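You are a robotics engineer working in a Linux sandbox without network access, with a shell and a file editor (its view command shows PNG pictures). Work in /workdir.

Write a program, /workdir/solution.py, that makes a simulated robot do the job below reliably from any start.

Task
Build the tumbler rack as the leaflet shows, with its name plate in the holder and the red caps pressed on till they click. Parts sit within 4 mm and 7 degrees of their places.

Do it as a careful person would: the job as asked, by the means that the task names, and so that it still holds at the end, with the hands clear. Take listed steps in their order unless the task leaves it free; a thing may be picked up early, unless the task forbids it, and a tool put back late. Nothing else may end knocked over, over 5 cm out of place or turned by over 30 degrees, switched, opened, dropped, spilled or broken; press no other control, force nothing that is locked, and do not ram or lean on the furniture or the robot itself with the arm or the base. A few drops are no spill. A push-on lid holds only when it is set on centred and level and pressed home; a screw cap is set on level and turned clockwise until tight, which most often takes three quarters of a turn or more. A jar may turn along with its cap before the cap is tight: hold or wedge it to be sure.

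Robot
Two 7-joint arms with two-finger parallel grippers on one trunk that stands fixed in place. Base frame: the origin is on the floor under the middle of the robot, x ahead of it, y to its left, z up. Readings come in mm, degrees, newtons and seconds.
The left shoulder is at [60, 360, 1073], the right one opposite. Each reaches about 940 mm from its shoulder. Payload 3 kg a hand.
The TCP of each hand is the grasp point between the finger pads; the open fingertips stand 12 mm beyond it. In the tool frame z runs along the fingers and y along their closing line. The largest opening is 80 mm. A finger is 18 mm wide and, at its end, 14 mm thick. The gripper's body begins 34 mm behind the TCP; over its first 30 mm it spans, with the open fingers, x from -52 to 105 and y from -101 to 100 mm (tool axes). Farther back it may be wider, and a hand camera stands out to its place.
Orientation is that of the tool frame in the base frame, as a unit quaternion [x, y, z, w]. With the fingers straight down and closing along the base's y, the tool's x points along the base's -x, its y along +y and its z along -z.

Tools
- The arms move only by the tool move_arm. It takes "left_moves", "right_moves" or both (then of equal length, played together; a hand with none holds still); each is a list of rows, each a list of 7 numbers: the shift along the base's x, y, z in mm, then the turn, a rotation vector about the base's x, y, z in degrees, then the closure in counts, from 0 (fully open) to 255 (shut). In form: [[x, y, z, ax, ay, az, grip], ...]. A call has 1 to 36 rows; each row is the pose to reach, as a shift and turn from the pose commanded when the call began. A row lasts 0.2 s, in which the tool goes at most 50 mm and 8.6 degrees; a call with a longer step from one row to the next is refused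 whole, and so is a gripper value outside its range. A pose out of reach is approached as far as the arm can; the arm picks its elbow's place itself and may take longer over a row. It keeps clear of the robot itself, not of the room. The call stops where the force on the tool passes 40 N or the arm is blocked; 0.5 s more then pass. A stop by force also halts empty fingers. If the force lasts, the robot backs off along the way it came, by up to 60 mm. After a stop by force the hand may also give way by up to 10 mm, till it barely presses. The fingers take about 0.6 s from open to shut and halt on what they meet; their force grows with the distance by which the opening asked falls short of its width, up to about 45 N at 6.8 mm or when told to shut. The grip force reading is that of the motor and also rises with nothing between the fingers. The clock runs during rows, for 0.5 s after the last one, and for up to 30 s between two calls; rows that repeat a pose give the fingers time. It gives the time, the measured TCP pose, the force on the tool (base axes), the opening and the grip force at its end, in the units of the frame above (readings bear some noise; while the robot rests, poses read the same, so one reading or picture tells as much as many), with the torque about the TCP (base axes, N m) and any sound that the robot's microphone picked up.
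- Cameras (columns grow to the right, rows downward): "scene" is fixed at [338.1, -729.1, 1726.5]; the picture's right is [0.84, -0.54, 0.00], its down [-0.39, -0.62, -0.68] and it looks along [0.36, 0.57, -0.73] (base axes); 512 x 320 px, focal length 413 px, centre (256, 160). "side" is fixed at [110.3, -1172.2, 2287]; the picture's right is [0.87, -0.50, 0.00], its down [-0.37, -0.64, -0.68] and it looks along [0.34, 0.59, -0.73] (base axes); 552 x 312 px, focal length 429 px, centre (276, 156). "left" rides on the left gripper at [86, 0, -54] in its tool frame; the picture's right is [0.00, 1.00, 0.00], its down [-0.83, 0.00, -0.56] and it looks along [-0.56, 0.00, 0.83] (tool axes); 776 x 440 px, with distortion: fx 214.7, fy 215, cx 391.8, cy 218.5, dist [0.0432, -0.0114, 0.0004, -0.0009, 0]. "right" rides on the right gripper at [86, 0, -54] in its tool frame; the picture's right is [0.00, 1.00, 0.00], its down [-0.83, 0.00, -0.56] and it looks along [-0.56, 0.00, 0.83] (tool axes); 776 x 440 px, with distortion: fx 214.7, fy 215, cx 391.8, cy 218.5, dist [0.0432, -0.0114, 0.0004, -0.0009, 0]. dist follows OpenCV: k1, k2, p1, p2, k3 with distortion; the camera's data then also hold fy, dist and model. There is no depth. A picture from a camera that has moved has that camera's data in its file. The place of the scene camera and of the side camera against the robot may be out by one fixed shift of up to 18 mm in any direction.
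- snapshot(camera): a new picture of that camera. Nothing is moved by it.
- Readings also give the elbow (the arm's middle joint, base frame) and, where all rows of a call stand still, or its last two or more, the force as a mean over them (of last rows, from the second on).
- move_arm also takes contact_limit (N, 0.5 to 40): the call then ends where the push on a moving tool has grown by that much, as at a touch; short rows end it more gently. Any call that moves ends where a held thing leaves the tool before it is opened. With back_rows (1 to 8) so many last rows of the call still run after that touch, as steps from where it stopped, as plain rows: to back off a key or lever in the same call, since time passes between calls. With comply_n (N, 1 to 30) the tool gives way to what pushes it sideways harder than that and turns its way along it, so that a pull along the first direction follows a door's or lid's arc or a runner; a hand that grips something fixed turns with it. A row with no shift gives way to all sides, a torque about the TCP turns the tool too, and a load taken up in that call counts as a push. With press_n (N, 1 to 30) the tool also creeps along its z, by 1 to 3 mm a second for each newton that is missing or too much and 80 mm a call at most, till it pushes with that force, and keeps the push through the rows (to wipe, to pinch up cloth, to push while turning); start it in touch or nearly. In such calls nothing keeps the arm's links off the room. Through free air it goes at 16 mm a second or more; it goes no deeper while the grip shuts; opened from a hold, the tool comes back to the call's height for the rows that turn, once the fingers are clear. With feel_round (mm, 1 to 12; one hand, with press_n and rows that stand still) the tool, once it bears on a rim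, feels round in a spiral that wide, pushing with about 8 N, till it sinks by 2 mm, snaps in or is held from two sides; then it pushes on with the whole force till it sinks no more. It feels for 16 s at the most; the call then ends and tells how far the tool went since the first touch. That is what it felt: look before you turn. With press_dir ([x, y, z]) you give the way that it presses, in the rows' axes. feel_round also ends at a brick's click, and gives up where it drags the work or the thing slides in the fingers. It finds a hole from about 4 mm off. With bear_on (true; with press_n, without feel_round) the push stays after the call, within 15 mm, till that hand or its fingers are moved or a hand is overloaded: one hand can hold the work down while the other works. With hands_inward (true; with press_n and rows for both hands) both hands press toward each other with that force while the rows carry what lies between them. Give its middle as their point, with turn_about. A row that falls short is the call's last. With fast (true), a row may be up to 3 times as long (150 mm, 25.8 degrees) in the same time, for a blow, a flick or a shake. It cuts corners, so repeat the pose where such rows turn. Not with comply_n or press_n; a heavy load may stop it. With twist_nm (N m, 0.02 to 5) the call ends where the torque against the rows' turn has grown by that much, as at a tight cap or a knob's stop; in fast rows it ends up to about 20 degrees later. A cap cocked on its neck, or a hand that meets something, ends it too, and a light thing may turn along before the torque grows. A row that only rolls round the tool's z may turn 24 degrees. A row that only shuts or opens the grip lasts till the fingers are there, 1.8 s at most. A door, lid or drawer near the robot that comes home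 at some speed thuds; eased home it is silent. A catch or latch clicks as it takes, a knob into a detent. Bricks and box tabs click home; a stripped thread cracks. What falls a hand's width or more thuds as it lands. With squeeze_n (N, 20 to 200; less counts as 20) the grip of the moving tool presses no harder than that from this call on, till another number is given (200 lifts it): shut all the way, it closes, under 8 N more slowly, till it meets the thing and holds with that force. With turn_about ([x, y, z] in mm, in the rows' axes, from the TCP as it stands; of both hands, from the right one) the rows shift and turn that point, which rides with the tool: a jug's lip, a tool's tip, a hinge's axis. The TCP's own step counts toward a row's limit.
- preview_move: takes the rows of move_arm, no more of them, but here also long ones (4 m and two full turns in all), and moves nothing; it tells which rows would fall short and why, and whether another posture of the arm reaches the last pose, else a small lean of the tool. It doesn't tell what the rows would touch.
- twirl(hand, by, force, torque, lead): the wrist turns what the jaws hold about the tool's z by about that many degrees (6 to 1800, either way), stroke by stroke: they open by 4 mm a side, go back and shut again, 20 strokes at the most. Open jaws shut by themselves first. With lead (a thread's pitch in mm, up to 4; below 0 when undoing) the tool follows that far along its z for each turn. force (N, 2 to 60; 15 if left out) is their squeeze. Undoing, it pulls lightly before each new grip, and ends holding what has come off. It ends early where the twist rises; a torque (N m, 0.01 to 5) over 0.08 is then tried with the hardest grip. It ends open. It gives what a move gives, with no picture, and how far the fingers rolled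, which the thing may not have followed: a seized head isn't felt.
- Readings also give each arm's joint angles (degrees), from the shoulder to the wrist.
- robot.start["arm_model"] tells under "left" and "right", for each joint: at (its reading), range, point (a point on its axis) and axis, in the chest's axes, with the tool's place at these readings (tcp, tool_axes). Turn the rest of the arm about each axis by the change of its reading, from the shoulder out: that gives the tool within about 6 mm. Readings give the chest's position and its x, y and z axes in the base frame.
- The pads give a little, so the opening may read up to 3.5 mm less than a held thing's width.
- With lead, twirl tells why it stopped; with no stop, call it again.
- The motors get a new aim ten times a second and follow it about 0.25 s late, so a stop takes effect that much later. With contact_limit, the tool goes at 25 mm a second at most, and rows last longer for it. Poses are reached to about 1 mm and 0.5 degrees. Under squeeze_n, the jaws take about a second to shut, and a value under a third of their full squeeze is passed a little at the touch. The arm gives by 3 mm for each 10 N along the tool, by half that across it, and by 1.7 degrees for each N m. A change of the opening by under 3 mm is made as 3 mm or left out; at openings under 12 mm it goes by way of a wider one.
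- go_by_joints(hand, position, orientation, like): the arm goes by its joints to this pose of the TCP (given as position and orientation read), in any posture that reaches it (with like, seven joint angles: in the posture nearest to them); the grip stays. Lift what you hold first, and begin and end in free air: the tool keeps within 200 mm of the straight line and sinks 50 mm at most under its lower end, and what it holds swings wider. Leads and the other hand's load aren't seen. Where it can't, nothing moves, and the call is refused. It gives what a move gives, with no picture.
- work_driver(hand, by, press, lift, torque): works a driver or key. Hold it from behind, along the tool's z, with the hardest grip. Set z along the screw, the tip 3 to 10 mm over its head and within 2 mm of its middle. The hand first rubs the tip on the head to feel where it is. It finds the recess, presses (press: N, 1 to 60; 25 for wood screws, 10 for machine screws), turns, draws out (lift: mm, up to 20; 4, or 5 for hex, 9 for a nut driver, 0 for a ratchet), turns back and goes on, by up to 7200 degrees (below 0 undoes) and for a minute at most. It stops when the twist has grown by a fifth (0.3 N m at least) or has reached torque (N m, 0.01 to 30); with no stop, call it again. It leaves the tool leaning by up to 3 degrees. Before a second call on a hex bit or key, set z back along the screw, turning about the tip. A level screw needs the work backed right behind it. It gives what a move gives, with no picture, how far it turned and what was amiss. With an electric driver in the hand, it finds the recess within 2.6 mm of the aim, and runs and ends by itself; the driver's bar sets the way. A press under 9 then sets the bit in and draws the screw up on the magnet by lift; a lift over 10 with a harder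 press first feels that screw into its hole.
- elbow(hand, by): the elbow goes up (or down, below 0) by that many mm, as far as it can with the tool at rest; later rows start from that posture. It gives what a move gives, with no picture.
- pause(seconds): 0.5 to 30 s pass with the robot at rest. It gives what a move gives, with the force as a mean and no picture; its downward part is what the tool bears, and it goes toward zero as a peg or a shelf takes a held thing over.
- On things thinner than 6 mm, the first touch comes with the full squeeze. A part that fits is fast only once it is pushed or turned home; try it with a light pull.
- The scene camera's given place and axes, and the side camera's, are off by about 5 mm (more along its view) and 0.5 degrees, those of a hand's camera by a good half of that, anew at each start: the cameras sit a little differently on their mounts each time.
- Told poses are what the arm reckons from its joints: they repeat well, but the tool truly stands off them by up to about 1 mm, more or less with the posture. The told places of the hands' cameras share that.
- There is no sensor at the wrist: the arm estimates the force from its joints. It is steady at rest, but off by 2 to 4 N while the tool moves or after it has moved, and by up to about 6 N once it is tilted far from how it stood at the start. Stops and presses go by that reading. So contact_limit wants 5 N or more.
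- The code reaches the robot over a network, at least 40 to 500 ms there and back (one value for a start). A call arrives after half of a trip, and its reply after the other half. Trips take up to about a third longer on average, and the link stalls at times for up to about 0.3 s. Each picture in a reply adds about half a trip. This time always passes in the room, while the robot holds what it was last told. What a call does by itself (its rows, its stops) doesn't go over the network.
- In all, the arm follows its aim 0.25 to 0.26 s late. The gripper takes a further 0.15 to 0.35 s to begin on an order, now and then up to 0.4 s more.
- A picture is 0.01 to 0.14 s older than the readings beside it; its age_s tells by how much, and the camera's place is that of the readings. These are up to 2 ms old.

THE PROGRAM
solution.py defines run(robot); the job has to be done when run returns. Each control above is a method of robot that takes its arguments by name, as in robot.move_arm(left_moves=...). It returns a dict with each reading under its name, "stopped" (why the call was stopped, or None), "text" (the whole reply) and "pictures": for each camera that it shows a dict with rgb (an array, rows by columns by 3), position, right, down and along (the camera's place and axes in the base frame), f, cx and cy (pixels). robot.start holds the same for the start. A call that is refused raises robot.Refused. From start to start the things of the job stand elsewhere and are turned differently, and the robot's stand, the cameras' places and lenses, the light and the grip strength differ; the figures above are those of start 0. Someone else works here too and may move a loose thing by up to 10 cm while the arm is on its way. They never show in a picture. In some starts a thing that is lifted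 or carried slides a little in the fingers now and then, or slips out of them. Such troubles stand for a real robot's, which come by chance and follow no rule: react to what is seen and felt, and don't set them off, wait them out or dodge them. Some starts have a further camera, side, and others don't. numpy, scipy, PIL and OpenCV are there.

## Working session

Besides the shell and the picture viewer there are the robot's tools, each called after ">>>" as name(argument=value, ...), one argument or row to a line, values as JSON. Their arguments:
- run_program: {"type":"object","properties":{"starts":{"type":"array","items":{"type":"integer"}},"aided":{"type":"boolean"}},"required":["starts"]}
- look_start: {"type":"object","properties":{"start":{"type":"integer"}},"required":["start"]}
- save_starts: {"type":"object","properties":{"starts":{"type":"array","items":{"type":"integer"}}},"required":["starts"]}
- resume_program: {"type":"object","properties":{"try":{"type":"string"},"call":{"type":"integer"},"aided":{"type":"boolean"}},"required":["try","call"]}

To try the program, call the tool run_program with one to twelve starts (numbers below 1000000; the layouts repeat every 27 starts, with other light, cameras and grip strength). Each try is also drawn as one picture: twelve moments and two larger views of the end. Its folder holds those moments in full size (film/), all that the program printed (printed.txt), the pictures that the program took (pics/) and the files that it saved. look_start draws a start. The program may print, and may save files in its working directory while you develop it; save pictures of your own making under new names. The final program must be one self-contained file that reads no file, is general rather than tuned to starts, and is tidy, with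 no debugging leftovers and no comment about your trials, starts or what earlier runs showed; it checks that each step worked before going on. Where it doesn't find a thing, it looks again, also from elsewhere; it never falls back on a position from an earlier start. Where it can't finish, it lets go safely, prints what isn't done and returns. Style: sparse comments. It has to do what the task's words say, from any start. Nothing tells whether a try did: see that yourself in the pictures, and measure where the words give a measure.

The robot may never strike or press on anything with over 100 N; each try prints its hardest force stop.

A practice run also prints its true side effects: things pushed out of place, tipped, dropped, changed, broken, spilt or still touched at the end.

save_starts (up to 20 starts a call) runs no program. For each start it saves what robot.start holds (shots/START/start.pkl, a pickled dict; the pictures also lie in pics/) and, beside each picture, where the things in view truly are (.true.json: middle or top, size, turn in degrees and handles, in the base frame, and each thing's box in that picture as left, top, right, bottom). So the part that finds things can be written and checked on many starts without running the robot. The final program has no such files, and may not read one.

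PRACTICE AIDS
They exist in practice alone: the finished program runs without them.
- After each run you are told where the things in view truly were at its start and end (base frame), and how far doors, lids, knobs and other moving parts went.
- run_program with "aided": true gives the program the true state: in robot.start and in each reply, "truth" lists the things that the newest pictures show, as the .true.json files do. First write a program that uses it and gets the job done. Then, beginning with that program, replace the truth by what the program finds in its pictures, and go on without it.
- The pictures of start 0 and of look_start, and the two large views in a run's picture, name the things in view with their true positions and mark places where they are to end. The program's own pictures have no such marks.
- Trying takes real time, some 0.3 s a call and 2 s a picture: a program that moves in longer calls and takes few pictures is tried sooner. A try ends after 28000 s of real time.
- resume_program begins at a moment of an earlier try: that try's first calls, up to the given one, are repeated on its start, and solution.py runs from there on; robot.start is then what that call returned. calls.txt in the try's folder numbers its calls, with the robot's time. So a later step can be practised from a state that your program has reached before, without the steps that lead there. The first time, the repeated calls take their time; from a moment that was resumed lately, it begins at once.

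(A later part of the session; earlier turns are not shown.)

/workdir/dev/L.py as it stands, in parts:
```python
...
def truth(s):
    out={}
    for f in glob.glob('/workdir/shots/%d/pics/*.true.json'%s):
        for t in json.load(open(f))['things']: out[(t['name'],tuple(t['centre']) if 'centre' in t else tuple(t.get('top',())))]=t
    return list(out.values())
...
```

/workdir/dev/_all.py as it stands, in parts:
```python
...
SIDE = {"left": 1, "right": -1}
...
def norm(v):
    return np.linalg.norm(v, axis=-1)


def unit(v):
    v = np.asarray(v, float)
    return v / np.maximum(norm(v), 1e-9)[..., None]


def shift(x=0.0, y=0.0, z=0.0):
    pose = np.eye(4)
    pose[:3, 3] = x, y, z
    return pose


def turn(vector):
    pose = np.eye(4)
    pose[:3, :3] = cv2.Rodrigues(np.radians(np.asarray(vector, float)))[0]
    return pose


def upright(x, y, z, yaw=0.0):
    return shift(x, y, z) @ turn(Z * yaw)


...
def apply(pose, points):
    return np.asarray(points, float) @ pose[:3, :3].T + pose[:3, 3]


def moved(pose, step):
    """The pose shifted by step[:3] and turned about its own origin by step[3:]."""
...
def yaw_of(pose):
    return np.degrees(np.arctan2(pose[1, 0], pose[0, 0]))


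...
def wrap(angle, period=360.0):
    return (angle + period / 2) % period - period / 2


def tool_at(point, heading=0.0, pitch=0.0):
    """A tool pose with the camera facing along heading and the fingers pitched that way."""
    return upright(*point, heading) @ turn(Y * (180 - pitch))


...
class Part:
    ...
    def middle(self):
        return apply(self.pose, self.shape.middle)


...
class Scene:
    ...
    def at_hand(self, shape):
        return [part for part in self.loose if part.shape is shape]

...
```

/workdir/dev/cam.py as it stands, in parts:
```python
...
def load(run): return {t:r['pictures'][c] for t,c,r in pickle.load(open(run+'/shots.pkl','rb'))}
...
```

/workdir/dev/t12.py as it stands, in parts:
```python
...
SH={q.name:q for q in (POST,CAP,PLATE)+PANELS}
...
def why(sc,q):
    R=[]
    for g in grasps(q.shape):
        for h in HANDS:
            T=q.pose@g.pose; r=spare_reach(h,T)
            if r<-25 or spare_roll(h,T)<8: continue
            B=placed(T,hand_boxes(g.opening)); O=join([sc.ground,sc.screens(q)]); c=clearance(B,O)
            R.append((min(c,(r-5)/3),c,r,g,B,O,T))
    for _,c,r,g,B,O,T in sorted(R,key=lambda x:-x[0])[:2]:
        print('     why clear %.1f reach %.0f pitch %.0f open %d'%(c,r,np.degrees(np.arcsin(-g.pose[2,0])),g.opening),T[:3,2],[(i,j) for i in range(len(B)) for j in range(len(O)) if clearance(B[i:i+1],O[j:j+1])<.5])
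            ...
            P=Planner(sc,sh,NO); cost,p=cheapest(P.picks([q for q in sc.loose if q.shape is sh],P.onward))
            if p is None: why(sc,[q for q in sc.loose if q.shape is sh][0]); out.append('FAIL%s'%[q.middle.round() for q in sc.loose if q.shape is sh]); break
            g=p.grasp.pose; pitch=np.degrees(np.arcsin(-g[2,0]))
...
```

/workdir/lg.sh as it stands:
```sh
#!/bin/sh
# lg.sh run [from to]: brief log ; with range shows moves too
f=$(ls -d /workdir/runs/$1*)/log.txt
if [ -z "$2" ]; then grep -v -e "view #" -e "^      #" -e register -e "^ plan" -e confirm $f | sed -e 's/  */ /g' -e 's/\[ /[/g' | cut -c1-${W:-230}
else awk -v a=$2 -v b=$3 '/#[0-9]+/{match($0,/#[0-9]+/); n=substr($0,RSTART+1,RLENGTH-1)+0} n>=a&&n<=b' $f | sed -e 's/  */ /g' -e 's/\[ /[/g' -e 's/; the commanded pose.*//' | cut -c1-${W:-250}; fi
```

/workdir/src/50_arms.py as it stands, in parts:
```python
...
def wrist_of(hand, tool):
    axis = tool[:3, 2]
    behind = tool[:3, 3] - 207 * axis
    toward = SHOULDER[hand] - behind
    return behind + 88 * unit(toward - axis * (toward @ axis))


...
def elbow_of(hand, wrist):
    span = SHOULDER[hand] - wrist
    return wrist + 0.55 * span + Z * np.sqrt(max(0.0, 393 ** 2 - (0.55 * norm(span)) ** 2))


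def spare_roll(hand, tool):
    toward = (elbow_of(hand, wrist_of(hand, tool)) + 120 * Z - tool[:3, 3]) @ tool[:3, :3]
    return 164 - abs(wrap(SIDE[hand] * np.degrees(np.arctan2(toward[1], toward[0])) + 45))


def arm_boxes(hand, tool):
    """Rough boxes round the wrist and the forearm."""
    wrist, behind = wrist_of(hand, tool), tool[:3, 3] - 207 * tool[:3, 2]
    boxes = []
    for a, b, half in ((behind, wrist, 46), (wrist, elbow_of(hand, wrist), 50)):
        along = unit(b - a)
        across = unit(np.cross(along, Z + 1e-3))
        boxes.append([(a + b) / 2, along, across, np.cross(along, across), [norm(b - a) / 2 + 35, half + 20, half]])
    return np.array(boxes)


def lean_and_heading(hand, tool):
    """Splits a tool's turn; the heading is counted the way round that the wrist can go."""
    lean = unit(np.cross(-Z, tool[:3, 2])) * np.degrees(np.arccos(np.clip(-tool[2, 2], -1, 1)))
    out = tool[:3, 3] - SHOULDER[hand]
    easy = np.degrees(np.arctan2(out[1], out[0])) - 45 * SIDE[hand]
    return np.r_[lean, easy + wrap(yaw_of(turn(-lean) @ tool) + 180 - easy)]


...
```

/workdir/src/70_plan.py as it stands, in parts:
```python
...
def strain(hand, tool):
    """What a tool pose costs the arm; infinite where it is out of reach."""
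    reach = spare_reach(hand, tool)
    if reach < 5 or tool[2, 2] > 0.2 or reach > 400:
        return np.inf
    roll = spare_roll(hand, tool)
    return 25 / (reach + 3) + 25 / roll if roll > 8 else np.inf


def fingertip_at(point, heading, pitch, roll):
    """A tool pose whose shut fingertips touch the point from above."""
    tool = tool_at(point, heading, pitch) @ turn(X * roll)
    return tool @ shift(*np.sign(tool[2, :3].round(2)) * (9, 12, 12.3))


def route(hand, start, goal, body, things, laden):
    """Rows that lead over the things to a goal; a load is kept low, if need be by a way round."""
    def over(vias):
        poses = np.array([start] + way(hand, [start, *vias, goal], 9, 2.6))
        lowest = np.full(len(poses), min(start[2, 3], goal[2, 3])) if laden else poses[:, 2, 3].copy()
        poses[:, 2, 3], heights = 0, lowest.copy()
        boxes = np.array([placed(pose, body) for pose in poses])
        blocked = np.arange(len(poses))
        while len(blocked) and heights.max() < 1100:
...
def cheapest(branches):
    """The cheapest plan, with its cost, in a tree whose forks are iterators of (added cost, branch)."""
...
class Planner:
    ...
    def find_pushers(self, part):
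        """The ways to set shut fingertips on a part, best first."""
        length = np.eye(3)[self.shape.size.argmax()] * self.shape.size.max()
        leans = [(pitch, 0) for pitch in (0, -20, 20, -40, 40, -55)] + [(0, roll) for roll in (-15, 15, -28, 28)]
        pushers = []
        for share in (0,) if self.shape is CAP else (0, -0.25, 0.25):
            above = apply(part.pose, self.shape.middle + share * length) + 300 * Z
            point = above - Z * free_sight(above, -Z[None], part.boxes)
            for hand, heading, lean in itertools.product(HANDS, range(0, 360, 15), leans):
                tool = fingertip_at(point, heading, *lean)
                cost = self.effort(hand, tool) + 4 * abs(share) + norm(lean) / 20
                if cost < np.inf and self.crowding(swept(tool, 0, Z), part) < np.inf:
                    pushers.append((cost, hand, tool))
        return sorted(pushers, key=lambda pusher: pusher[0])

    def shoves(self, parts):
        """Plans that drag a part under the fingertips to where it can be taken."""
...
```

```bash
cd /workdir && grep -n -i -e heard -e click runs/019*/log.txt | cut -c1-50,200-400; W=330 ./lg.sh 019 92 96; W=330 ./lg.sh 019 127 129;  W=330 ./lg.sh 019 146 148; grep -A12 "^PLAN.*HANDOVER" runs/019*/log.txt | grep "#" | cut -c1-200 | tail -4; grep -B3 "fell short" runs/019*/log.txt | sed 's/  */ /g' | cut -c1-330;  grep -B3 -A8 "held 0.80" runs/019*/log.txt | sed 's/  */ /g' | cut -c1-230 | grep -v view
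```

```text
121:      #94 t380 l 8 [814.8 171.3 859.2] [  3.   heard: snap
166:      #128 t426 r 8 [830.9 -63.  861.1] [ 11. } heard: snap
192:      #147 t457 r 8 [580.  156.8 859.1] [ -1. } heard: snap
 #92 t376 l 2 [814.3 171.7 869.2] [3. 1. -70.] err [-0. -0.5 0. -0.1 -0.1 0.1] F [0.8 0.7 0.1] gap 32.60 q [25 60 -18 56 14 68 -61] 
 #93 t378 l 2 [814.3 171.7 852.2] [3. 1. -70.] err [0.5 -0.4 7. 0.2 -0.2 -0.1] F [1.5 1.1 1.5] gap 32.60 q [26 61 -20 56 16 67 -62] {'contact_limit': 10} stopped in row 2 (left hand): the force on the tool changed by as much as was asked
 lowered [0.5 -0.4 4. 0.2 -0.2 -0.1]
 #94 t380 l 8 [814.8 171.3 859.2] [3. 1. -70.] err [1. -0.8 -1.8 -0.5 0.1 0. ] F [-6.5 2.6 29.7] gap 32.60 q [25 62 -20 55 16 67 -62] {'press_n': 30.0, 'press_dir': [0, 0, -1]} heard: snap
 pressed [1.5 -1.3 2.2 -0.4 -0.2 -0.1] False
 #95 t382 l 1 [815.1 171.1 858.7] [3. 1. -70.] err [0.8 0.4 -1.3 -0.5 0.2 0.2] F [0.6 1.1 -0.6] gap 45.60 q [25 62 -19 55 16 67 -62] 
 #96 t383 l 4 [816. 171.5 922.4] [3. 1. -70.] err [-1.8 0.8 -20.4 0.9 0.1 -0.2] F [1.9 1.6 -0.2] gap 45.60 q [25 58 -20 55 14 71 -61] 
 #127 t423 r 2 [829.9 -63.2 856.7] [11. -16. 34.] err [1. 0.2 4.4 -0. 0. -0. ] F [-1.3 1.9 6.3] gap 32.40 q [24 58 -6 65 14 39 -22] {'contact_limit': 10} 
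 lowered [1. 0.2 1.4 -0. 0. -0. ]
 #128 t426 r 8 [830.9 -63. 861.1] [11. -16. 34.] err [2.6 1.1 -2.6 0.5 -0.9 0.2] F [-5.6 -0.2 28.9] gap 32.40 q [24 59 -5 65 14 38 -22] {'press_n': 30.0, 'press_dir': [0, 0, -1]} heard: snap
 pressed [3.9 1.4 -1.2 0.5 -0.9 0.1] False
 #129 t428 r 1 [833.5 -61.9 858.5] [11. -17. 35.] err [0.4 0. 0.5 0.1 0.1 -0.1] F [-1.1 1.1 -0.2] gap 45.40 q [24 58 -5 65 14 38 -22] 
 #146 t455 r 2 [579.3 155.8 854.8] [-1. -1. 139.] err [0.7 1. 4.3 0.2 -0. 0.2] F [-2.2 -0.5 6.6] gap 32.40 q [35 48 13 79 -13 54 -87] {'contact_limit': 10} 
 lowered [0.7 1.1 1.3 0.2 -0. 0.2]
 #147 t457 r 8 [580. 156.8 859.1] [-1. -1. 139.] err [0.3 0.6 -2.9 -0.1 -0.3 -0.3] F [-6.6 -6.5 30.5] gap 32.40 q [36 48 13 79 -14 54 -86] {'press_n': 30.0, 'press_dir': [0, 0, -1]} heard: snap
 pressed [1. 1.6 -1.6 0.1 -0.3 -0.1] False
 #148 t459 r 1 [580.3 157.4 856.2] [-1. -1. 139.] err [0.3 0. 0. 0. -0. -0.1] F [-0.4 -0.3 -0.7] gap 45.10 q [36 48 13 79 -14 54 -86] 
      #17 t222 r 2 [ 788.8 -396.3  789.8] [ -3. -20. 170.] err [-0.6 -0.2  0.5 -0.2 -0.2 -0.1] F [-2.8  0.6 -0.4] gap 37.90 q [ -12   49    8   96  -26   16 -154]  
      #18 t224 r 2 [ 788.8 -396.2  764. ] [ -3. -20. 170.] err [ 0.8  0.1 -0.2  0.3  0.  -0. ] F [-1.5  0.6  0. ] gap 37.90 q [ -12   52    8   94  -27   15 -153] {'contact_limit': 8} 
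      #19 t225 r 1 [ 789.1 -396.2  763.9] [ -3. -20. 170.] err [ 0.4  0.1 -0.2  0.2 -0.1 -0. ] F [-1.5  0.6 -0.2] gap 27.60 q [ -12   52    8   94  -27   15 -153]  
      #20 t226 r 3 [ 789.2 -396.2  791.9] [ -3. -20. 170.] err [-0.5  0.2  0.   0.2  0.  -0.1] F [-1.3  0.7 -1.5] gap 27.60 q [ -13   48   10   96  -26   17 -154]  
 plan corner post right 13.02 from [ 758.3 -390.7 781.8] yaw 80.2 tilt 90.0 to [ 673. -202. 928.4] yaw 150.0 tilt 66.2 HANDOVER grasp [-0. 10.1 30.9] (28, 80.0) [ -3. -20. 0. 170.] [ 34. -52. 0. -100.] 131.40 295.14
 #30 t244 r 36 [ 653.6 -283.4 831.9] [ 24. -43. -28.] err [ 0.8 0.1 0.1 -0.2 -0.1 0.5] F [-2.6 1.6 -0.2] gap 27.60 q [-53 60 60 135 18 -32 -18] 
 #31 t245 r 17 [ 669.6 -175.9 947.4] [ 34. -52. -100.] err [ -13.8 -96. -120.1 -52.8 -21.3 34.7] F [-1.7 2.6 0. ] gap 27.60 q [-47 56 53 135 4 -33 7] right hand out of reach, approached as far as the arm can: row 2 (row 2: joint 6 at its end (1 is at the shoulder); short by 9.0 mm and 5.0 degrees)
SETBACK the right arm fell short
 #37 t258 l 23 [679.7 -82.4 993.6] [-59. -0. -90.] err [-0.5 -0.2 -0.5 -0.1 -0. -0.1] F [-0.5 2.5 0.4] gap 47.80 q [ 13 36 20 92 66 44 -110] 
 held 0.80 [76.3 81.9] 200 [ 0.4 -0.4 -0. -0.2 0.1 -0.2] [0.9 0.5 0.9 0.4 0.3 0.2] [ 0.7 -0.1 0.2 -0.5 0.2 -0.1]
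 #40 t260 l 1 [678.7 -99.8 983.6] [-58. -0. -90.] err [ 0.7 0.4 0.7 0.3 -0.1 -0. ] F [1.1 3.2 0.8] gap 47.80 q [ 14 38 20 90 65 42 -110] 
 #41 t262 l 1 [ 678.9 -129.6 965.2] [-58. -0. -90.] err [-0.2 -0. 0.3 0.1 0.3 -0.1] F [0.5 4.1 1.9] gap 47.80 q [ 17 42 20 86 64 40 -108] {'contact_limit': 8} 
 #42 t263 l 1 [ 678.8 -129.6 965.3] [-58. -0. -90.] err [-0. 0.3 -0.1 -0.3 -0. 0.2] F [3.4 4.2 1.1] gap 27.80 q [ 17 42 20 86 65 40 -109] 
 #43 t265 r 1 [ 679.6 -177.9 946.5] [ 52. -0. -90.] err [-0.2 -0.1 0.2 0. 0. 0.2] F [0.3 0.2 1. ] gap 40.80 q [-40 38 52 110 34 44 70] 
 #44 t266 r 4 [ 679.5 -229.5 986.4] [ 52. 0. -90.] err [-0.6 0.5 0.6 -0.1 -0.1 0. ] F [-0.9 1. 1. ] gap 40.80 q [-46 33 53 110 34 52 69] 
 #45 t267 r 2 [ 679.4 -292.6 1035.5] [ 52. 0. -90.] err [ 0.1 0.1 0.2 -0. -0. -0. ] F [ 1.2 -0.2 0.2] gap 40.80 q [-53 29 54 106 33 63 70] 
 plan corner post left 0.39 from [ 678.9 -200. 921.9] yaw -179.8 tilt 58.2 to [595.6 -79.5 746. ] yaw -176.0 tilt 0.0 seat grasp [ 0. -0.2 82.2] (28, 80.0) [-59. -1. 0. -90.] [ -0. -0. 0. -86.] 107.42 114.21
 #46 t271 r 16 [ 540. -430. 1010.] [ 0. -0. 0.] err [ 0.4 0.2 -0.1 -0.2 0.1 -0.1] F [-0.8 -0.3 -0.7] gap 40.80 q [-67 -12 57 135 12 52 -17] 
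```

```bash
cd /workdir && python3 - <<'E'
p='/workdir/src/50_arms.py'; s=open(p).read()
a=s.index('def spare_roll'); b=s.index('def arm_boxes')
s=s[:a]+'''def wrist_angles(hand, tool):
    """Estimates of the forearm's twist and of the tool's roll, each from the middle of its range."""
    forearm = unit(tool[:3, 3] - 207 * tool[:3, 2] + 90 * Z - elbow_of(hand, wrist_of(hand, tool)))
    toward, under = -forearm @ tool[:3, :3], unit(forearm * forearm[2] - Z)
    twist = np.arccos(np.clip(tool[:3, 2] @ under / max(norm(toward[:2]), 1e-6), -1, 1))
    return np.degrees(twist), wrap(SIDE[hand] * np.degrees(np.arctan2(toward[1], toward[0])) + 45)


'''+s[b:]
s=s.replace('''    return np.r_[lean, easy + wrap(yaw_of(turn(-lean) @ tool) + 180 - easy)]''','''    about = easy + SIDE[hand] * wrist_angles(hand, tool)[1]
    return np.r_[lean, about + wrap(yaw_of(turn(-lean) @ tool) + 180 - about)]''')
open(p,'w').write(s)
p='/workdir/src/70_plan.py'; s=open(p).read()
s=s.replace('''    roll = spare_roll(hand, tool)
    return 25 / (reach + 3) + 25 / roll if roll > 8 else np.inf''','''    twist, roll = wrist_angles(hand, tool)
    return 25 / (reach + 3) + 25 / (164 - abs(roll)) + (twist / 90) ** 4 if abs(roll) < 156 and twist < 120 else np.inf''')
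a=s.index('def fingertip_at'); b=s.index('def route(')
s=s[:a]+'''def fingertip_at(point, heading, lean):
    """A tool pose whose shut fingertips touch the point from above."""
    tool = moved(tool_at(point, heading), np.r_[0, 0, 0, lean])
    return tool @ shift(*np.clip(20 * tool[2, :3], -1, 1) * (9, 12, 12.3))


'''+s[b:]
s=s.replace('''        leans = [(pitch, 0) for pitch in (0, -20, 20, -40, 40, -55)] + [(0, roll) for roll in (-15, 15, -28, 28)]
''','''        leans = [-pitch * turn(Z * toward)[:3, 1] for pitch in (15, 24, 31, 38, 48) for toward in (-70, -30, 0, 30, 70)] + [0 * Y]
''')
s=s.replace("fingertip_at(point, heading, *lean)","fingertip_at(point, heading, lean)")
open(p,'w').write(s)
p='/workdir/dev/t12.py'; s=open(p).read()
s=s.replace("spare_roll(h,T)<8","abs(wrist_angles(h,T)[1])>156")
s=s.replace('''            if p is None: why''','''            if p is None and len(out)<40:
                cost,p=cheapest(P.shoves(sc.at_hand(sh)))
                if p: out.append('SHOVE%s->%s:%.0f'%(p.part.middle[:2].round(),p.target[:2,3].round(),cost)); p.part.pose=p.target; continue
            if p is None: why''')
open(p,'w').write(s)
E
cat > dev/t26.py <<'E'
from L import *
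import re
rows=[]
for f in glob.glob('/workdir/runs/01[0-9]*/log.txt'):
    for l in open(f):
        m=re.match(r'\s+#\d+ t\d+ (\w) \d+ \[(.*?)\] \[(.*?)\] err \[(.*?)\].* q \[(.*?)\]',l)
        if not m: continue
        h={'l':'left','r':'right'}[m[1]]; p,a,e,q=(np.array(m[k].split(),float) for k in (2,3,4,5))
        if norm(e)>5: continue
        T=shift(*p)@turn([a[0],a[1],0])@tool_at((0,0,0),a[2]); tw,r=wrist_angles(h,T)
        rows.append((SIDE[h],*p,*a,tw,q[4],q[5],r-45,q[6],q[2]))
R=np.array(rows); e=R[:,10]-R[:,11]; print(len(R),np.percentile(abs(e),[50,90,99]))
R=R[norm(R[:,4:6])>35]; R=R[np.unique((R[:,1:7]/30).round(),axis=0,return_index=True)[1]]; print(R.round().astype(int))
E
cd dev; python3 t26.py;  export OMP_NUM_THREADS=1 OPENBLAS_NUM_THREADS=1; python3 - <<'E'
from L import *
from t12 import *
for s in (9,11,19):
    d=pickle.load(open('scene%d.pkl'%s,'rb'))
    for t in truth(s):
        if t['name'] in SH and min([norm(apply(p,SH[n].middle)-t['centre']) for n,p in d['loose'] if n==t['name']])>20: d['loose'].append((t['name'],upright(*t['centre'][:2],t['foot_top_z'][0],t['yaw']))); print(s,t['name'],t['centre'])
    pickle.dump(d,open('scene%d.pkl'%s,'wb'))
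E
(python3 t12.py 9 11 13 16 17 18 19  > /tmp/b.txt & python3 t12.py 21 23 24 25 > /tmp/a.txt; wait); cat /tmp/b.txt /tmp/a.txt
```

```text
826 [ 3.69 15.34 49.5 ]
[[  -1  559 -106  824    0  -40    0   64   21  -22   92   27  -36]
 [  -1  559 -106  850    0  -40    0   61   22  -20   89   26  -40]
 [  -1  559 -106  858    0  -40    0   60   21  -19   88   25  -40]
 [  -1  559 -106  898    0  -40    0   56   25  -14   83   20  -50]
 [   1  580  -20 1015  -45    0    0   49   61   42    0  -14    6]
 [  -1  559  130  851    1  -49    0   60   22    4   96   54  -56]
 [  -1  560  131  858    0  -50    0   61   23    5   96   55  -58]
 [  -1  559  130  899    1  -49    0   58   21    6   93   52  -60]
 [  -1  578  156  824   39    3   94   43    3   16  -82  -71   44]
 [  -1  578  156  850   39    3   94   43    4   18  -81  -71   45]
 [  -1  578  157  868   40    3   94   43    4   18  -81  -70   45]
 [  -1  579  156  893   39    3   94   41    4   20  -79  -68   46]
 [  -1  588 -120  851    1  -39    3   54    3  -20   76   35  -41]
 [  -1  587 -120  858    2  -40    2   56    4  -20   79   35  -43]
 [  -1  587 -121  898    1  -39    3   49    4  -14   70   31  -48]
 [  -1  620 -150 1050   90    0    0   90   90   90  -32  -48    1]
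 [  -1  620  -60 1050   90    0    0   94   96   81  -32  -48    6]
 [   1  620    0 1050  -90    0  -90   97  100   76 -121 -138    8]
 [  -1  620    0 1050   90    0    0   97  100   76  -31  -48    9]
 [  -1  654 -283  832   24  -43  -28   85   18  -32  -50  -18   60]
 [  -1  656 -272  862   25  -44  -35   86    6  -30  -42    9   56]
 [  -1  679 -293 1036   52    0  -90   52   33   63   72   70   54]
 [  -1  680 -230  986   52    0  -90   53   34   52   71   69   53]
 [  -1  680 -178  946   52    0  -90   55   34   44   71   70   52]
 [   1  679 -130  965  -58    0  -90   61   64   40  -89 -108   20]
 [   1  680  -82  994  -59    0  -90   62   66   44  -92 -110   20]
 [  -1  703   18  843   29  -39   36   24  -27  -24  -29   21   -6]
 [  -1  702   18  871   30  -41   36   26  -27  -25  -30   21   -6]
 [  -1  702   18  911   29  -40   36   19  -30  -19  -23   22   -2]
 [  -1  774 -255  765  -22  -39  151   55  -55    3  -94  -68  -40]
 [  -1  774 -255  782  -22  -39  151   55  -55    4  -95  -71  -39]
 [  -1  775 -254  820  -22  -39  151   53  -55    6  -97  -76  -37]
 [  -1  786 -141  819  -11  -41  165   43  -54    9 -112  -87  -25]
 [  -1  786 -140  889  -11  -41  165   40  -52   14 -116  -94  -21]
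 [  -1  795  131  851    1  -51    0   41    3   18   59   57  -44]
 [  -1  795  131  899    1  -50    0   39    3   19   56   54  -43]
 [  -1  811 -306  831   44  -24   61   56   -5   23  -96  -79   56]
 [  -1  811 -306  878   44  -24   61   55   -5   25  -93  -77   58]
 [  -1  811 -307  885   44  -24   61   54   -4   25  -93  -77   58]
 [  -1  817  125  824   36  -35   46   20    6    7  -26  -33   21]
 [  -1  816  124  851    2  -48    2   33    0   23   48   52  -37]
 [  -1  817  125  850   36  -35   46   20    6    7  -27  -32   20]
 [  -1  814  125  858    2  -50    2   36    0   20   51   54  -39]
 [  -1  817  125  861   36  -34   46   20    3    8  -27  -31   21]
 [  -1  817  125  896    2  -48    2   33    0   24   48   50  -36]
 [  -1  817  125  893   36  -35   46   20    6    8  -26  -31   19]
 [  -1  839  -29  873    1  -50    1   37    8    1   50   35  -35]
 [  -1  839  -29  943    1  -50    1   34    6    5   46   33  -36]
 [  -1  865 -192  832    1  -50    1   27  -10  -11   34   35  -24]
 [  -1  865 -192  878    1  -50    1   25  -11   -9   32   34  -22]
 [  -1  865 -192  886    0  -50    0   26  -11   -8   34   35  -23]
 [  -1  940 -363  822  -15  -37  -22   21    1   19   34   36  -24]
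 [  -1  939 -363  850  -16  -37  -22   23    0   20   35   35  -24]
 [  -1  940 -362  877  -15  -37  -22   21    1   22   34   33  -23]
 [  -1  931 -281  830   -9  -39  -13   19    9   16   30   24  -24]
 [  -1  931 -281  877   -9  -39  -13   18    9   17   29   23  -24]
 [  -1  931 -281  885   -9  -39  -12   18    9   18   28   23  -24]
 [  -1  947 -394  823   -6  -40   -9    7    3   16   11    9   -8]
 [  -1  948 -394  850   -6  -39   -9    7    3   16   11    9   -8]
 [  -1  948 -394  877   -6  -40   -9    7    3   17   11    9   -8]
 [  -1  952 -322  823   -3  -50   -3   10    2    3   12   11  -10]
 [  -1  952 -322  851   -3  -50   -3   10    2    3   12   10  -10]
 [  -1  953 -322  877   -3  -50   -3   10    2    3   12   11  -11]]
9 rack wall [773.0, 426.0, 788.0]
9 lower divider [767.0, 333.0, 787.0]
9 post cap [908.0, -323.0, 755.0]
11 post cap [794.0, -175.0, 755.0]
19 post cap [929.0, -365.0, 755.0]
[2408, 1824, 392, 1558, 1488, 1488] 1.139112949371338
9 [696.   0.] 0 4s | r0:1 | r50:5 r10:2 r10:2 r30:2 | l20@60:9 l0@18:5 l0:4 l0:1 | l0:4 l0:1 | l0:4 l0:1 | r-45:7 r10:3 r20:3 r28:4
11 [670.   9.] 90 2s | r0:1 | r40:4 r20:5 r10:2 r40:3 | l10:6 l0:4 l0:4 l0:1 | l0:4 l0:4 | l0:4 l0@18:2 | r28:5 r0:2 r10:2 r-35:5
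13 [672.   0.] 180 2s | r20:5 | r40:3 r10:2 r10:2 r30:7 | l10@18:7 l0:4 l0:1 l0:1 | l0:4 l0:4 | l0:4 l0:1 | r28:4 r0:2 r0:2 r28:5
16 [692.   0.] 0 5s | r0:3 | r50:5 r20:2 r40:8 r20:8 | l10@60:9 l0:5 l0:4 l0:1 | l0:4 l0:4 | l0:4 l0:1 | r-40:7 r10:2 r0:2 r-20:4
17 [672.   8.] 90 2s | r0:1 | r40:4 r10:2 r40:5 r50:4 | l10:7 l0:1 l0:4 l0:4 | l0:4 l0:4 | l0:4 l0@18:2 | r28:5 r0:2 r0:2 r0:2
18 [672.   0.] 180 1s | r20:5 | r40:3 r10:2 r0:1 r30:3 | l10@18:7 l0:4 l0:1 l0:4 | l0:4 l0:4 | l0:3 l0@18:2 | r28:4 r0:2 r0:2 r-35:7
19 [696.  41.] 0 23s | r0:1 | r10:8S l10:1 r10:3 r20:2 r40:3 | l0@60:8 l0:4 l0:4 l0:1 | l0:4 l0:1 | l0:4 l0:1 | r10:10* r0:9* r0:9* SHOVE[ 929. -365.]->[ 899. -365.]:7 r-35:17S l10:3
[2408, 1824, 392, 1558, 1488, 1488] 1.1079599857330322
     why clear -1.1 reach -5 pitch -60 open 46 [ 0.36 -0.43 -0.83] [(8, 10)]
     why clear -3.2 reach -7 pitch -60 open 46 [ 0.36 -0.43 -0.83] [(0, 0), (8, 10), (9, 10), (10, 5)]
21 [672.   0.] 180 2s | r20:5 | r40:4 r20:2 r0:3 r40:4 | l10@18:7 l0:4 l0:4 l0:1 | l0:4 l0:1 | l0:4 l0:1 | r28:4 r0:3 r10:3 FAIL[array([ 924., -413.,  754.])]
23 [702. -45.] 0 3s | r0:1 | r40:5 r40:4 r20:5 r10:2 | l22@81:13 l10@18:6 l0:4 l0:1 | l0:5 l0:4 | l0:4 l0:1 | r28:5 r0:2 r0:2 r-52:13
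24 [694.   0.] 0 5s | r0:1 | r50:4 r10:2 r30:6 r30:9 | l10@60:10 l0@18:5 l0:4 l0:1 | l0:4 l0:4 | l0:4 l0:1 | r-40:7 r10:3 r20:3 r28:5
25 [694.   0.] 0 4s | r20:3 | r50:5 r10:2 r20:2 r30:3 | l10@60:10 l0@18:5 l0:4 l0:1 | l0:4 l0:4 | l0:4 l0:1 | r-45:7 SHOVE[ 914. -487.]->[ 854. -487.]:6 r-20:6
```

```bash
cd /workdir && ls && wc -l src/*.py && cat mk.sh && ls runs dev
```

```text
__pycache__
cfg.json
dev
lg.sh
mk.sh
pics
resume.pkl
runs
shots
solution.py
src
start0
up.py
v
   28 src/00_head.py
   34 src/01_dev.py
  158 src/10_geom.py
  134 src/20_shapes.py
  162 src/30_view.py
  271 src/40_find.py
  157 src/50_arms.py
  250 src/60_scene.py
  292 src/70_plan.py
  380 src/80_build.py
 1866 total
#!/bin/sh
cd /workdir; cat src/[0-9]*.py $1 > solution.py; python3 -m py_compile solution.py
dev:
L.py
_all.py
calib.pkl
calib2.pkl
cam.py
dropdata.py
kin.py
mont.py
mounts.pkl
o1.txt
o2.txt
probe.py
probe2.py
reg.sh
scene0.pkl
scene11.pkl
scene13.pkl
scene16.pkl
scene17.pkl
scene18.pkl
scene19.pkl
scene21.pkl
scene23.pkl
scene24.pkl
scene4.pkl
scene9.pkl
short.py
t1.py
t10.py
t11.py
t12.py
t13.py
t2.py
t20.py
t21.py
t22.py
t23.py
t24.py
t25.py
t26.py
t3.py
t4.py
t5.py
t6.py
t7.py
t8.py
t9.py
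x0.py

runs:
003_start13
004_start3
005_start3
006_start26
006_start3
007_start0
007_start11
007_start13
007_start16
007_start17
007_start18
007_start19
007_start21
007_start23
007_start24
007_start4
007_start9
008_start26
009_start15
009_start17
010_start15
011_start15
011_start17
012_start15
013_start15
014_start15
015_start0
015_start19
016_start19
017_start19
018_start0
018_start19
019_start19
```

```bash
cd /workdir && cat src/00*.py src/01*.py src/10*.py src/20*.py
```

```text
"""Builds the tumbler rack: name plate, posts, walls, lower and upper dividers, caps.

Lengths are in mm and angles in degrees; poses are 4x4 matrices in the base frame.
"""
import collections
import contextlib
import copy
import functools
import heapq
import itertools

import cv2
import numpy as np
from scipy import ndimage
from scipy.optimize import least_squares
from scipy.spatial.transform import Rotation

X, Y, Z = np.eye(3)
TABLE = 740.0
HANDS = ("right", "left")
OTHER = {"left": "right", "right": "left"}
SIDE = {"left": 1, "right": -1}


class Setback(Exception):
    """A step did not work out; it may be tried again after a new look."""


import pickle, time, os  # DEV
np.set_printoptions(suppress=True, precision=1, linewidth=200)  # DEV
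class _Log:  # DEV
    n = 0; t0 = time.time(); file = None; robot = None  # DEV
    def start(s, robot):  # DEV
        s.file = open('log.txt', 'w'); s.calls = 0  # DEV
        class Counted:  # DEV
            def __getattr__(c, name):  # DEV
                a = getattr(robot, name)  # DEV
                if not callable(a) or name == 'Refused': return a  # DEV
                def f(*x, **k):  # DEV
                    s.calls += 1; return a(*x, **k)  # DEV
                return f  # DEV
        return Counted()  # DEV
    def move(s, arms, batch, options):  # DEV
        r = arms.reading  # DEV
        extra = [l for l in r['text'].split('\n') if not l.startswith(('left_', 'right_', 'chest', 'time_s', 'left joints', 'right joints', 'stops so'))]  # DEV
        for h, p in batch.items():  # DEV
            s('      #%d t%.0f' % (s.calls, r['time_s']), h[0], len(p), p[-1][:3, 3], lean_and_heading(h, p[-1])[[0, 1, 3]].round(), 'err', step_between(p[-1], arms.tool(h)), 'F', arms.force(h), 'gap', arms.gap(h), 'q', np.round(r[h + '_joint angles']).astype(int), options or '', ' | '.join(e[:200] for e in extra))  # DEV
    def state(s, scene):  # DEV
        d = {k: v for k, v in scene.__dict__.items() if k not in ('arms', 'seats', 'loose')}  # DEV
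        return dict(d, loose=[(p.shape.name, p.pose) for p in scene.loose], filled=[q.filled for q in scene.seats])  # DEV
    def restore(s, scene, d):  # DEV
        d = dict(d); names = {q.shape.name: q.shape for q in scene.seats}  # DEV
        for q, f in zip(scene.seats, d.pop('filled')): q.filled = f  # DEV
        scene.loose = [Part(names[n], p) for n, p in d.pop('loose')]; scene.__dict__.update(d)  # DEV
    def view(s, view, scene):  # DEV
        s('      view #%d' % s.calls, view.hand)  # DEV
        pickle.dump(dict(hand=view.hand, tool=view.tool, camera=view.camera, screens=view.screens, gap=scene.arms.gap(view.hand), picture={k: v for k, v in view.picture.items() if k != 'rgb'}, state=s.state(scene)), open('v%03d.pkl' % s.calls, 'wb'))  # DEV
    def mark(s, scene):  # DEV
        pickle.dump(s.state(scene), open('m%03d.pkl' % s.calls, 'wb')); s('MARK', s.calls, '%.0f s real' % (time.time() - s.t0))  # DEV
    def __call__(s, *a):  # DEV
        print(*['%.2f' % x if isinstance(x, (float, np.floating)) else ('%s yaw %.1f tilt %.1f' % (x[:3, 3], yaw_of(x), tilt_of(x)) if getattr(x, 'shape', 0) == (4, 4) else x) for x in a], flush=True, file=s.file)  # DEV
LOG = _Log()  # DEV
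# ---------------------------------------------------------------- geometry

def norm(v):
    return np.linalg.norm(v, axis=-1)


def unit(v):
    v = np.asarray(v, float)
    return v / np.maximum(norm(v), 1e-9)[..., None]


def shift(x=0.0, y=0.0, z=0.0):
    pose = np.eye(4)
    pose[:3, 3] = x, y, z
    return pose


def turn(vector):
    pose = np.eye(4)
    pose[:3, :3] = cv2.Rodrigues(np.radians(np.asarray(vector, float)))[0]
    return pose


def upright(x, y, z, yaw=0.0):
    return shift(x, y, z) @ turn(Z * yaw)


def inv(pose):
    back = np.eye(4)
    back[:3, :3] = pose[:3, :3].T
    back[:3, 3] = -pose[:3, :3].T @ pose[:3, 3]
    return back


def apply(pose, points):
    return np.asarray(points, float) @ pose[:3, :3].T + pose[:3, 3]


def moved(pose, step):
    """The pose shifted by step[:3] and turned about its own origin by step[3:]."""
    new = pose.copy()
    new[:3, 3] += step[:3]
    if len(step) > 3:
        new[:3, :3] = turn(step[3:6])[:3, :3] @ pose[:3, :3]
    return new


def step_between(a, b):
    spin = Rotation.from_matrix(b[:3, :3] @ a[:3, :3].T).as_rotvec(degrees=True)
    return np.r_[b[:3, 3] - a[:3, 3], spin]


def close_to(a, b, distance, angle):
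    step = step_between(a, b)
    return norm(step[:3]) < distance and norm(step[3:]) < angle


def raised(pose, by):
    return shift(z=by) @ pose


def yaw_of(pose):
    return np.degrees(np.arctan2(pose[1, 0], pose[0, 0]))


def tilt_of(pose):
    return np.degrees(np.arccos(np.clip(pose[2, 2], -1, 1)))


def wrap(angle, period=360.0):
    return (angle + period / 2) % period - period / 2


def tool_at(point, heading=0.0, pitch=0.0):
    """A tool pose with the camera facing along heading and the fingers pitched that way."""
    return upright(*point, heading) @ turn(Y * (180 - pitch))


def box(x0, x1, y0, y1, z0, z1):
    """A box as rows: middle, its three axes, half sizes."""
    low, high = np.array([x0, y0, z0], float), np.array([x1, y1, z1], float)
    return np.vstack([(low + high) / 2, np.eye(3), np.abs(high - low) / 2])[None]


NO_BOXES = np.zeros((0, 5, 3))
CORNERS = np.array(list(itertools.product((-1, 1), repeat=3)), float)


def join(groups):
    return np.concatenate([NO_BOXES, *groups])


def placed(pose, boxes):
    new = boxes.copy()
    new[:, :4] = boxes[:, :4] @ pose[:3, :3].T
    new[:, 0] += pose[:3, 3]
    return new


def grown(boxes, by):
    new = boxes.copy()
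    new[:, 4] += by
    return new


def corners(boxes):
    return (boxes[:, None, 0] + (CORNERS * boxes[:, None, 4]) @ boxes[:, 1:4]).reshape(-1, 3)


def clearances(a, b, enough=40.0):
    """For each box of a, a lower bound on its distance from the boxes of b, by separating axes."""
    span_a = np.einsum("nij,ni->nj", np.abs(a[:, 1:4]), a[:, 4])
    span_b = np.einsum("nij,ni->nj", np.abs(b[:, 1:4]), b[:, 4])
    apart = (np.abs(a[:, None, 0] - b[None, :, 0]) - span_a[:, None] - span_b[None]).max(-1)
    least = np.full(len(a), float(enough))
    i, j = np.nonzero(apart < enough)
    if len(i):
        a, b = a[i], b[j]
        between = b[:, 0] - a[:, 0]
        crossed = np.cross(a[:, 1:4, None], b[:, None, 1:4]).reshape(-1, 9, 3)
        axes = unit(np.concatenate([a[:, 1:4], b[:, 1:4], crossed + 1e-6, between[:, None] + 1e-6], 1))
        gap = np.abs(np.einsum("nkj,nj->nk", axes, between))
        for one in (a, b):
            gap -= np.einsum("nki,ni->nk", np.abs(axes @ one[:, 1:4].transpose(0, 2, 1)), one[:, 4])
        np.minimum.at(least, i, np.maximum(gap.max(1), apart[i, j]))
    return least


def clearance(a, b, enough=40.0):
    return clearances(a, b, enough).min()


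def free_sight(eye, rays, boxes):
    """How far each unit ray from the eye goes before it meets a box."""
    free = np.full(len(rays), 5000, np.float32)
    for middle, *axes, half in boxes:
        to_box, axes = middle - eye, np.array(axes)
        tangent = to_box @ to_box - half @ half
        near = np.nonzero(rays @ to_box > (np.sqrt(tangent) if tangent > 0 else -np.inf))[0]
        if len(near):
            start, way = -axes @ to_box, rays[near] @ axes.T + 1e-9
            t0, t1 = (-half - start) / way, (half - start) / way
            enter, leave = np.minimum(t0, t1).max(1), np.maximum(t0, t1).min(1)
            free[near] = np.minimum(free[near], np.where((enter < leave) & (enter > 0), enter, np.inf))
    return free


def hidden(points, eye, boxes):
    return free_sight(eye, unit(points - eye), boxes) < norm(points - eye)


def inside(points, boxes):
    within = np.zeros(len(points), bool)
    for middle, *axes, half in boxes:
        within |= (np.abs((points - middle) @ np.array(axes).T) < half).all(1)
    return within


# ---------------------------------------------------------------- the parts
# Each part has its origin in the middle of its underside. An edge sample is a row of
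# point, tangent, the normals of its two faces, and 1 where the first face is the brighter.

POST_PITCH, NOTCH, GRID = 118.0, 118.0 / 3, 216 / 11
FLOOR_TOP, TENON, POST_TOP, PEG_TOP = 24.0, 18.0, 98.0, 107.0
MAT_TOP = 8.0


def edge(a, b, first, second, spacing, brighter=0):
    a, b = np.array(a, float), np.array(b, float)
    count = max(1, int(norm(b - a) / spacing))
    points = a + (b - a) * ((np.arange(count) + 1) / (count + 1))[:, None]
    return np.hstack([points, np.tile(np.r_[unit(b - a), unit(first), unit(second), brighter], (count, 1))])


def rim(outline, z, facing, spacing, brighter=0):
    """The edges round a level face; the outline has the face on its left."""
    rows = []
    for a, b in zip(outline, np.roll(outline, -1, 0)):
        outward = np.cross([b[0] - a[0], b[1] - a[1], 0], Z)
        rows.append(edge([*a, z], [*b, z], Z * facing, outward, spacing, brighter))
    return np.vstack(rows)


def ribs(outline, z0, z1, spacing):
    rows = []
    for a, b, c in zip(np.roll(outline, 1, 0), np.array(outline), np.roll(outline, -1, 0)):
        before, after = np.cross([*(b - a), 0], Z), np.cross([*(c - b), 0], Z)
        if np.cross(before, after)[2] > 0:
            rows.append(edge([*b, z0], [*b, z1], before, after, spacing))
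    return np.vstack(rows)


def prism(outline, z0, z1, spacing):
    return np.vstack([rim(outline, z0, -1, spacing), rim(outline, z1, 1, spacing), ribs(outline, z0, z1, spacing)])


def rectangle(x0, x1, y0, y1):
    return [(x0, y0), (x1, y0), (x1, y1), (x0, y1)]


def square(half, x=0.0, y=0.0):
    return rectangle(x - half, x + half, y - half, y + half)


def circle(radius, count):
    angles = np.arange(count) * 2 * np.pi / count
    return np.c_[np.cos(angles), np.sin(angles)] * radius / np.cos(np.pi / count)


def fourfold(points):
    return [(x * c - y * s, x * s + y * c) for c, s in ((1, 0), (0, 1), (-1, 0), (0, -1)) for x, y in points]


def placed_edges(pose, edges):
    new = edges.copy()
    new[:, :12] = (edges[:, :12].reshape(-1, 3) @ pose[:3, :3].T).reshape(-1, 12)
    new[:, :3] += pose[:3, 3]
    return new


class Shape:
    """Edges to fit, boxes to keep clear of, skin points that show the colour and halo points that do not."""

    def __init__(self, name, colour, edges, boxes, period=360, skin=None, halo=np.zeros((0, 3))):
        self.name, self.colour, self.period, self.halo = name, colour, period, halo
        self.edges, self.boxes = np.vstack(edges), join(boxes)
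        self.low, self.high = corners(self.boxes).min(0), corners(self.boxes).max(0)
        self.middle, self.size = (self.low + self.high) / 2, self.high - self.low
        some = self.edges[np.linspace(0, len(self.edges) - 1, 48).astype(int)]
        self.skin = some[:, :3] - some[:, 6:9] - some[:, 9:12] if skin is None else skin

    def swung(self, vector, pivot=None):
        pivot = self.middle if pivot is None else pivot
        return shift(*pivot) @ turn(vector) @ shift(*-pivot)


def face_band(half, z0, z1, spacing):
    return apply(turn(X * 90), rim(rectangle(-half, half, z0, z1), 0, 1, spacing)[:, :3])


def floor_shape():
    bars = np.arange(-6, 7) * GRID
    gaps = [(max(a + 3, -108), min(b - 3, 108)) for a, b in zip(bars, bars[1:])]
    holes = [rectangle(*u, *v) for u in gaps for v in gaps if min(abs(sum(u)), abs(sum(v))) < 200]
    holes += [square(8.9, *at) for at in square(POST_PITCH)]
    edges = [rim(hole[::-1], FLOOR_TOP, 1, 8, 1) for hole in holes] + [rim(square(135), FLOOR_TOP, 1, 14)]
    return Shape("rack floor", "tan", edges, [box(-135, 135, -135, 135, 0, FLOOR_TOP), HOLDER.boxes])


def post_shape():
    def section(groove):
        return fourfold([(14, -14), (14, -groove), (8, -groove), (8, groove), (14, groove)])
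    edges = [rim(section(5.9), POST_TOP, 1, 2.5), rim(section(3.9), TENON, -1, 3), rim(circle(4, 12), PEG_TOP, 1, 9),
             ribs(section(3.9), TENON, POST_TOP - 3, 5), ribs(square(8), 3, TENON, 4)]
    boxes = [box(-14, 14, -14, 14, TENON, POST_TOP), box(-8, 8, -8, 8, 0, TENON), box(-5, 5, -5, 5, POST_TOP, PEG_TOP)]
    return Shape("corner post", "tan", edges, boxes, 90)


def panel_shape(name, colour, half_outline, thickness, window_top, boxes):
    outline = half_outline + [(-x, z) for x, z in half_outline[::-1]]
    half = thickness / 2
    edges = [rim(outline, side * half, side, 5) for side in (-1, 1)] + [ribs(outline, -half, half, 1.6)]
    for x in np.add.outer([-75.3, 0, 75.3], [-21, -7, 7, 21]).ravel():
        edges += [rim(rectangle(x - 3, x + 3, 12, window_top)[::-1], side * half, side, 20) for side in (-1, 1)]
    return Shape(name, colour, [placed_edges(turn(X * 90), np.vstack(edges))], boxes, 180,
                 face_band(105, 3, 75, 14), face_band(max(outline)[0] + 6, -7, 85, 20))


def notch(mouth, bottom):
    lead = mouth + 3.5 * np.sign(bottom - mouth)
    side = [(5.2, mouth), (3.2, lead), (3.2, bottom)]
    return [(NOTCH + x, z) for x, z in side] + [(NOTCH - x, z) for x, z in side[::-1]]


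DIVIDER_END = [(112, 0), (114, 3.5), (114, 59), (124, 59), (126, 62), (126, 78)]
DIVIDER_BOXES = [box(-114, 114, -2.5, 2.5, 0, 59), box(-126, 126, -2.5, 2.5, 59, 78)]
HOLDER = Shape("holder", "tan", [rim(rectangle(-146, -138, -31, 31)[::-1], FLOOR_TOP, 1, 3, 1)],
               [box(-149, -135, -34, 34, 0, FLOOR_TOP)])
FLOOR = floor_shape()
POST = post_shape()
WALL = panel_shape("rack wall", "green", [(107, 0), (109, 3.5), (109, 79)] + notch(79, 57), 6, 63,
                   [box(-109, 109, -3, 3, 0, 79)])
LOWER = panel_shape("lower divider", "yellow", DIVIDER_END + notch(78, 38), 5, 62, DIVIDER_BOXES)
UPPER = panel_shape("upper divider", "blue", notch(0, 40)[::-1] + DIVIDER_END, 5, 62, DIVIDER_BOXES)
PLATE = Shape("name plate", "ink", [prism(rectangle(-30, 30, -2.5, 2.5), 0, 50, 2.4)],
              [box(-30, 30, -2.5, 2.5, 0, 50)], 180, face_band(23, 36, 39, 3) + 2.5 * Y, face_band(31, 27, 47, 5) + 2.5 * Y)
CAP = Shape("post cap", "red", [rim(circle(17, 40), 0, -1, 9), rim(circle(17, 40), 12, 1, 9)],
            [placed(turn(Z * a), box(-16.6, 16.6, -6.9, 6.9, 0, 14)) for a in (0, 45, 90, 135)], 0)
MAT = Shape("mat", None, [prism(rectangle(-149, 149, -129, 129), 0, MAT_TOP, 6)], [box(-149, 149, -129, 129, 0, MAT_TOP)])
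PANELS = (WALL, LOWER, UPPER)
```

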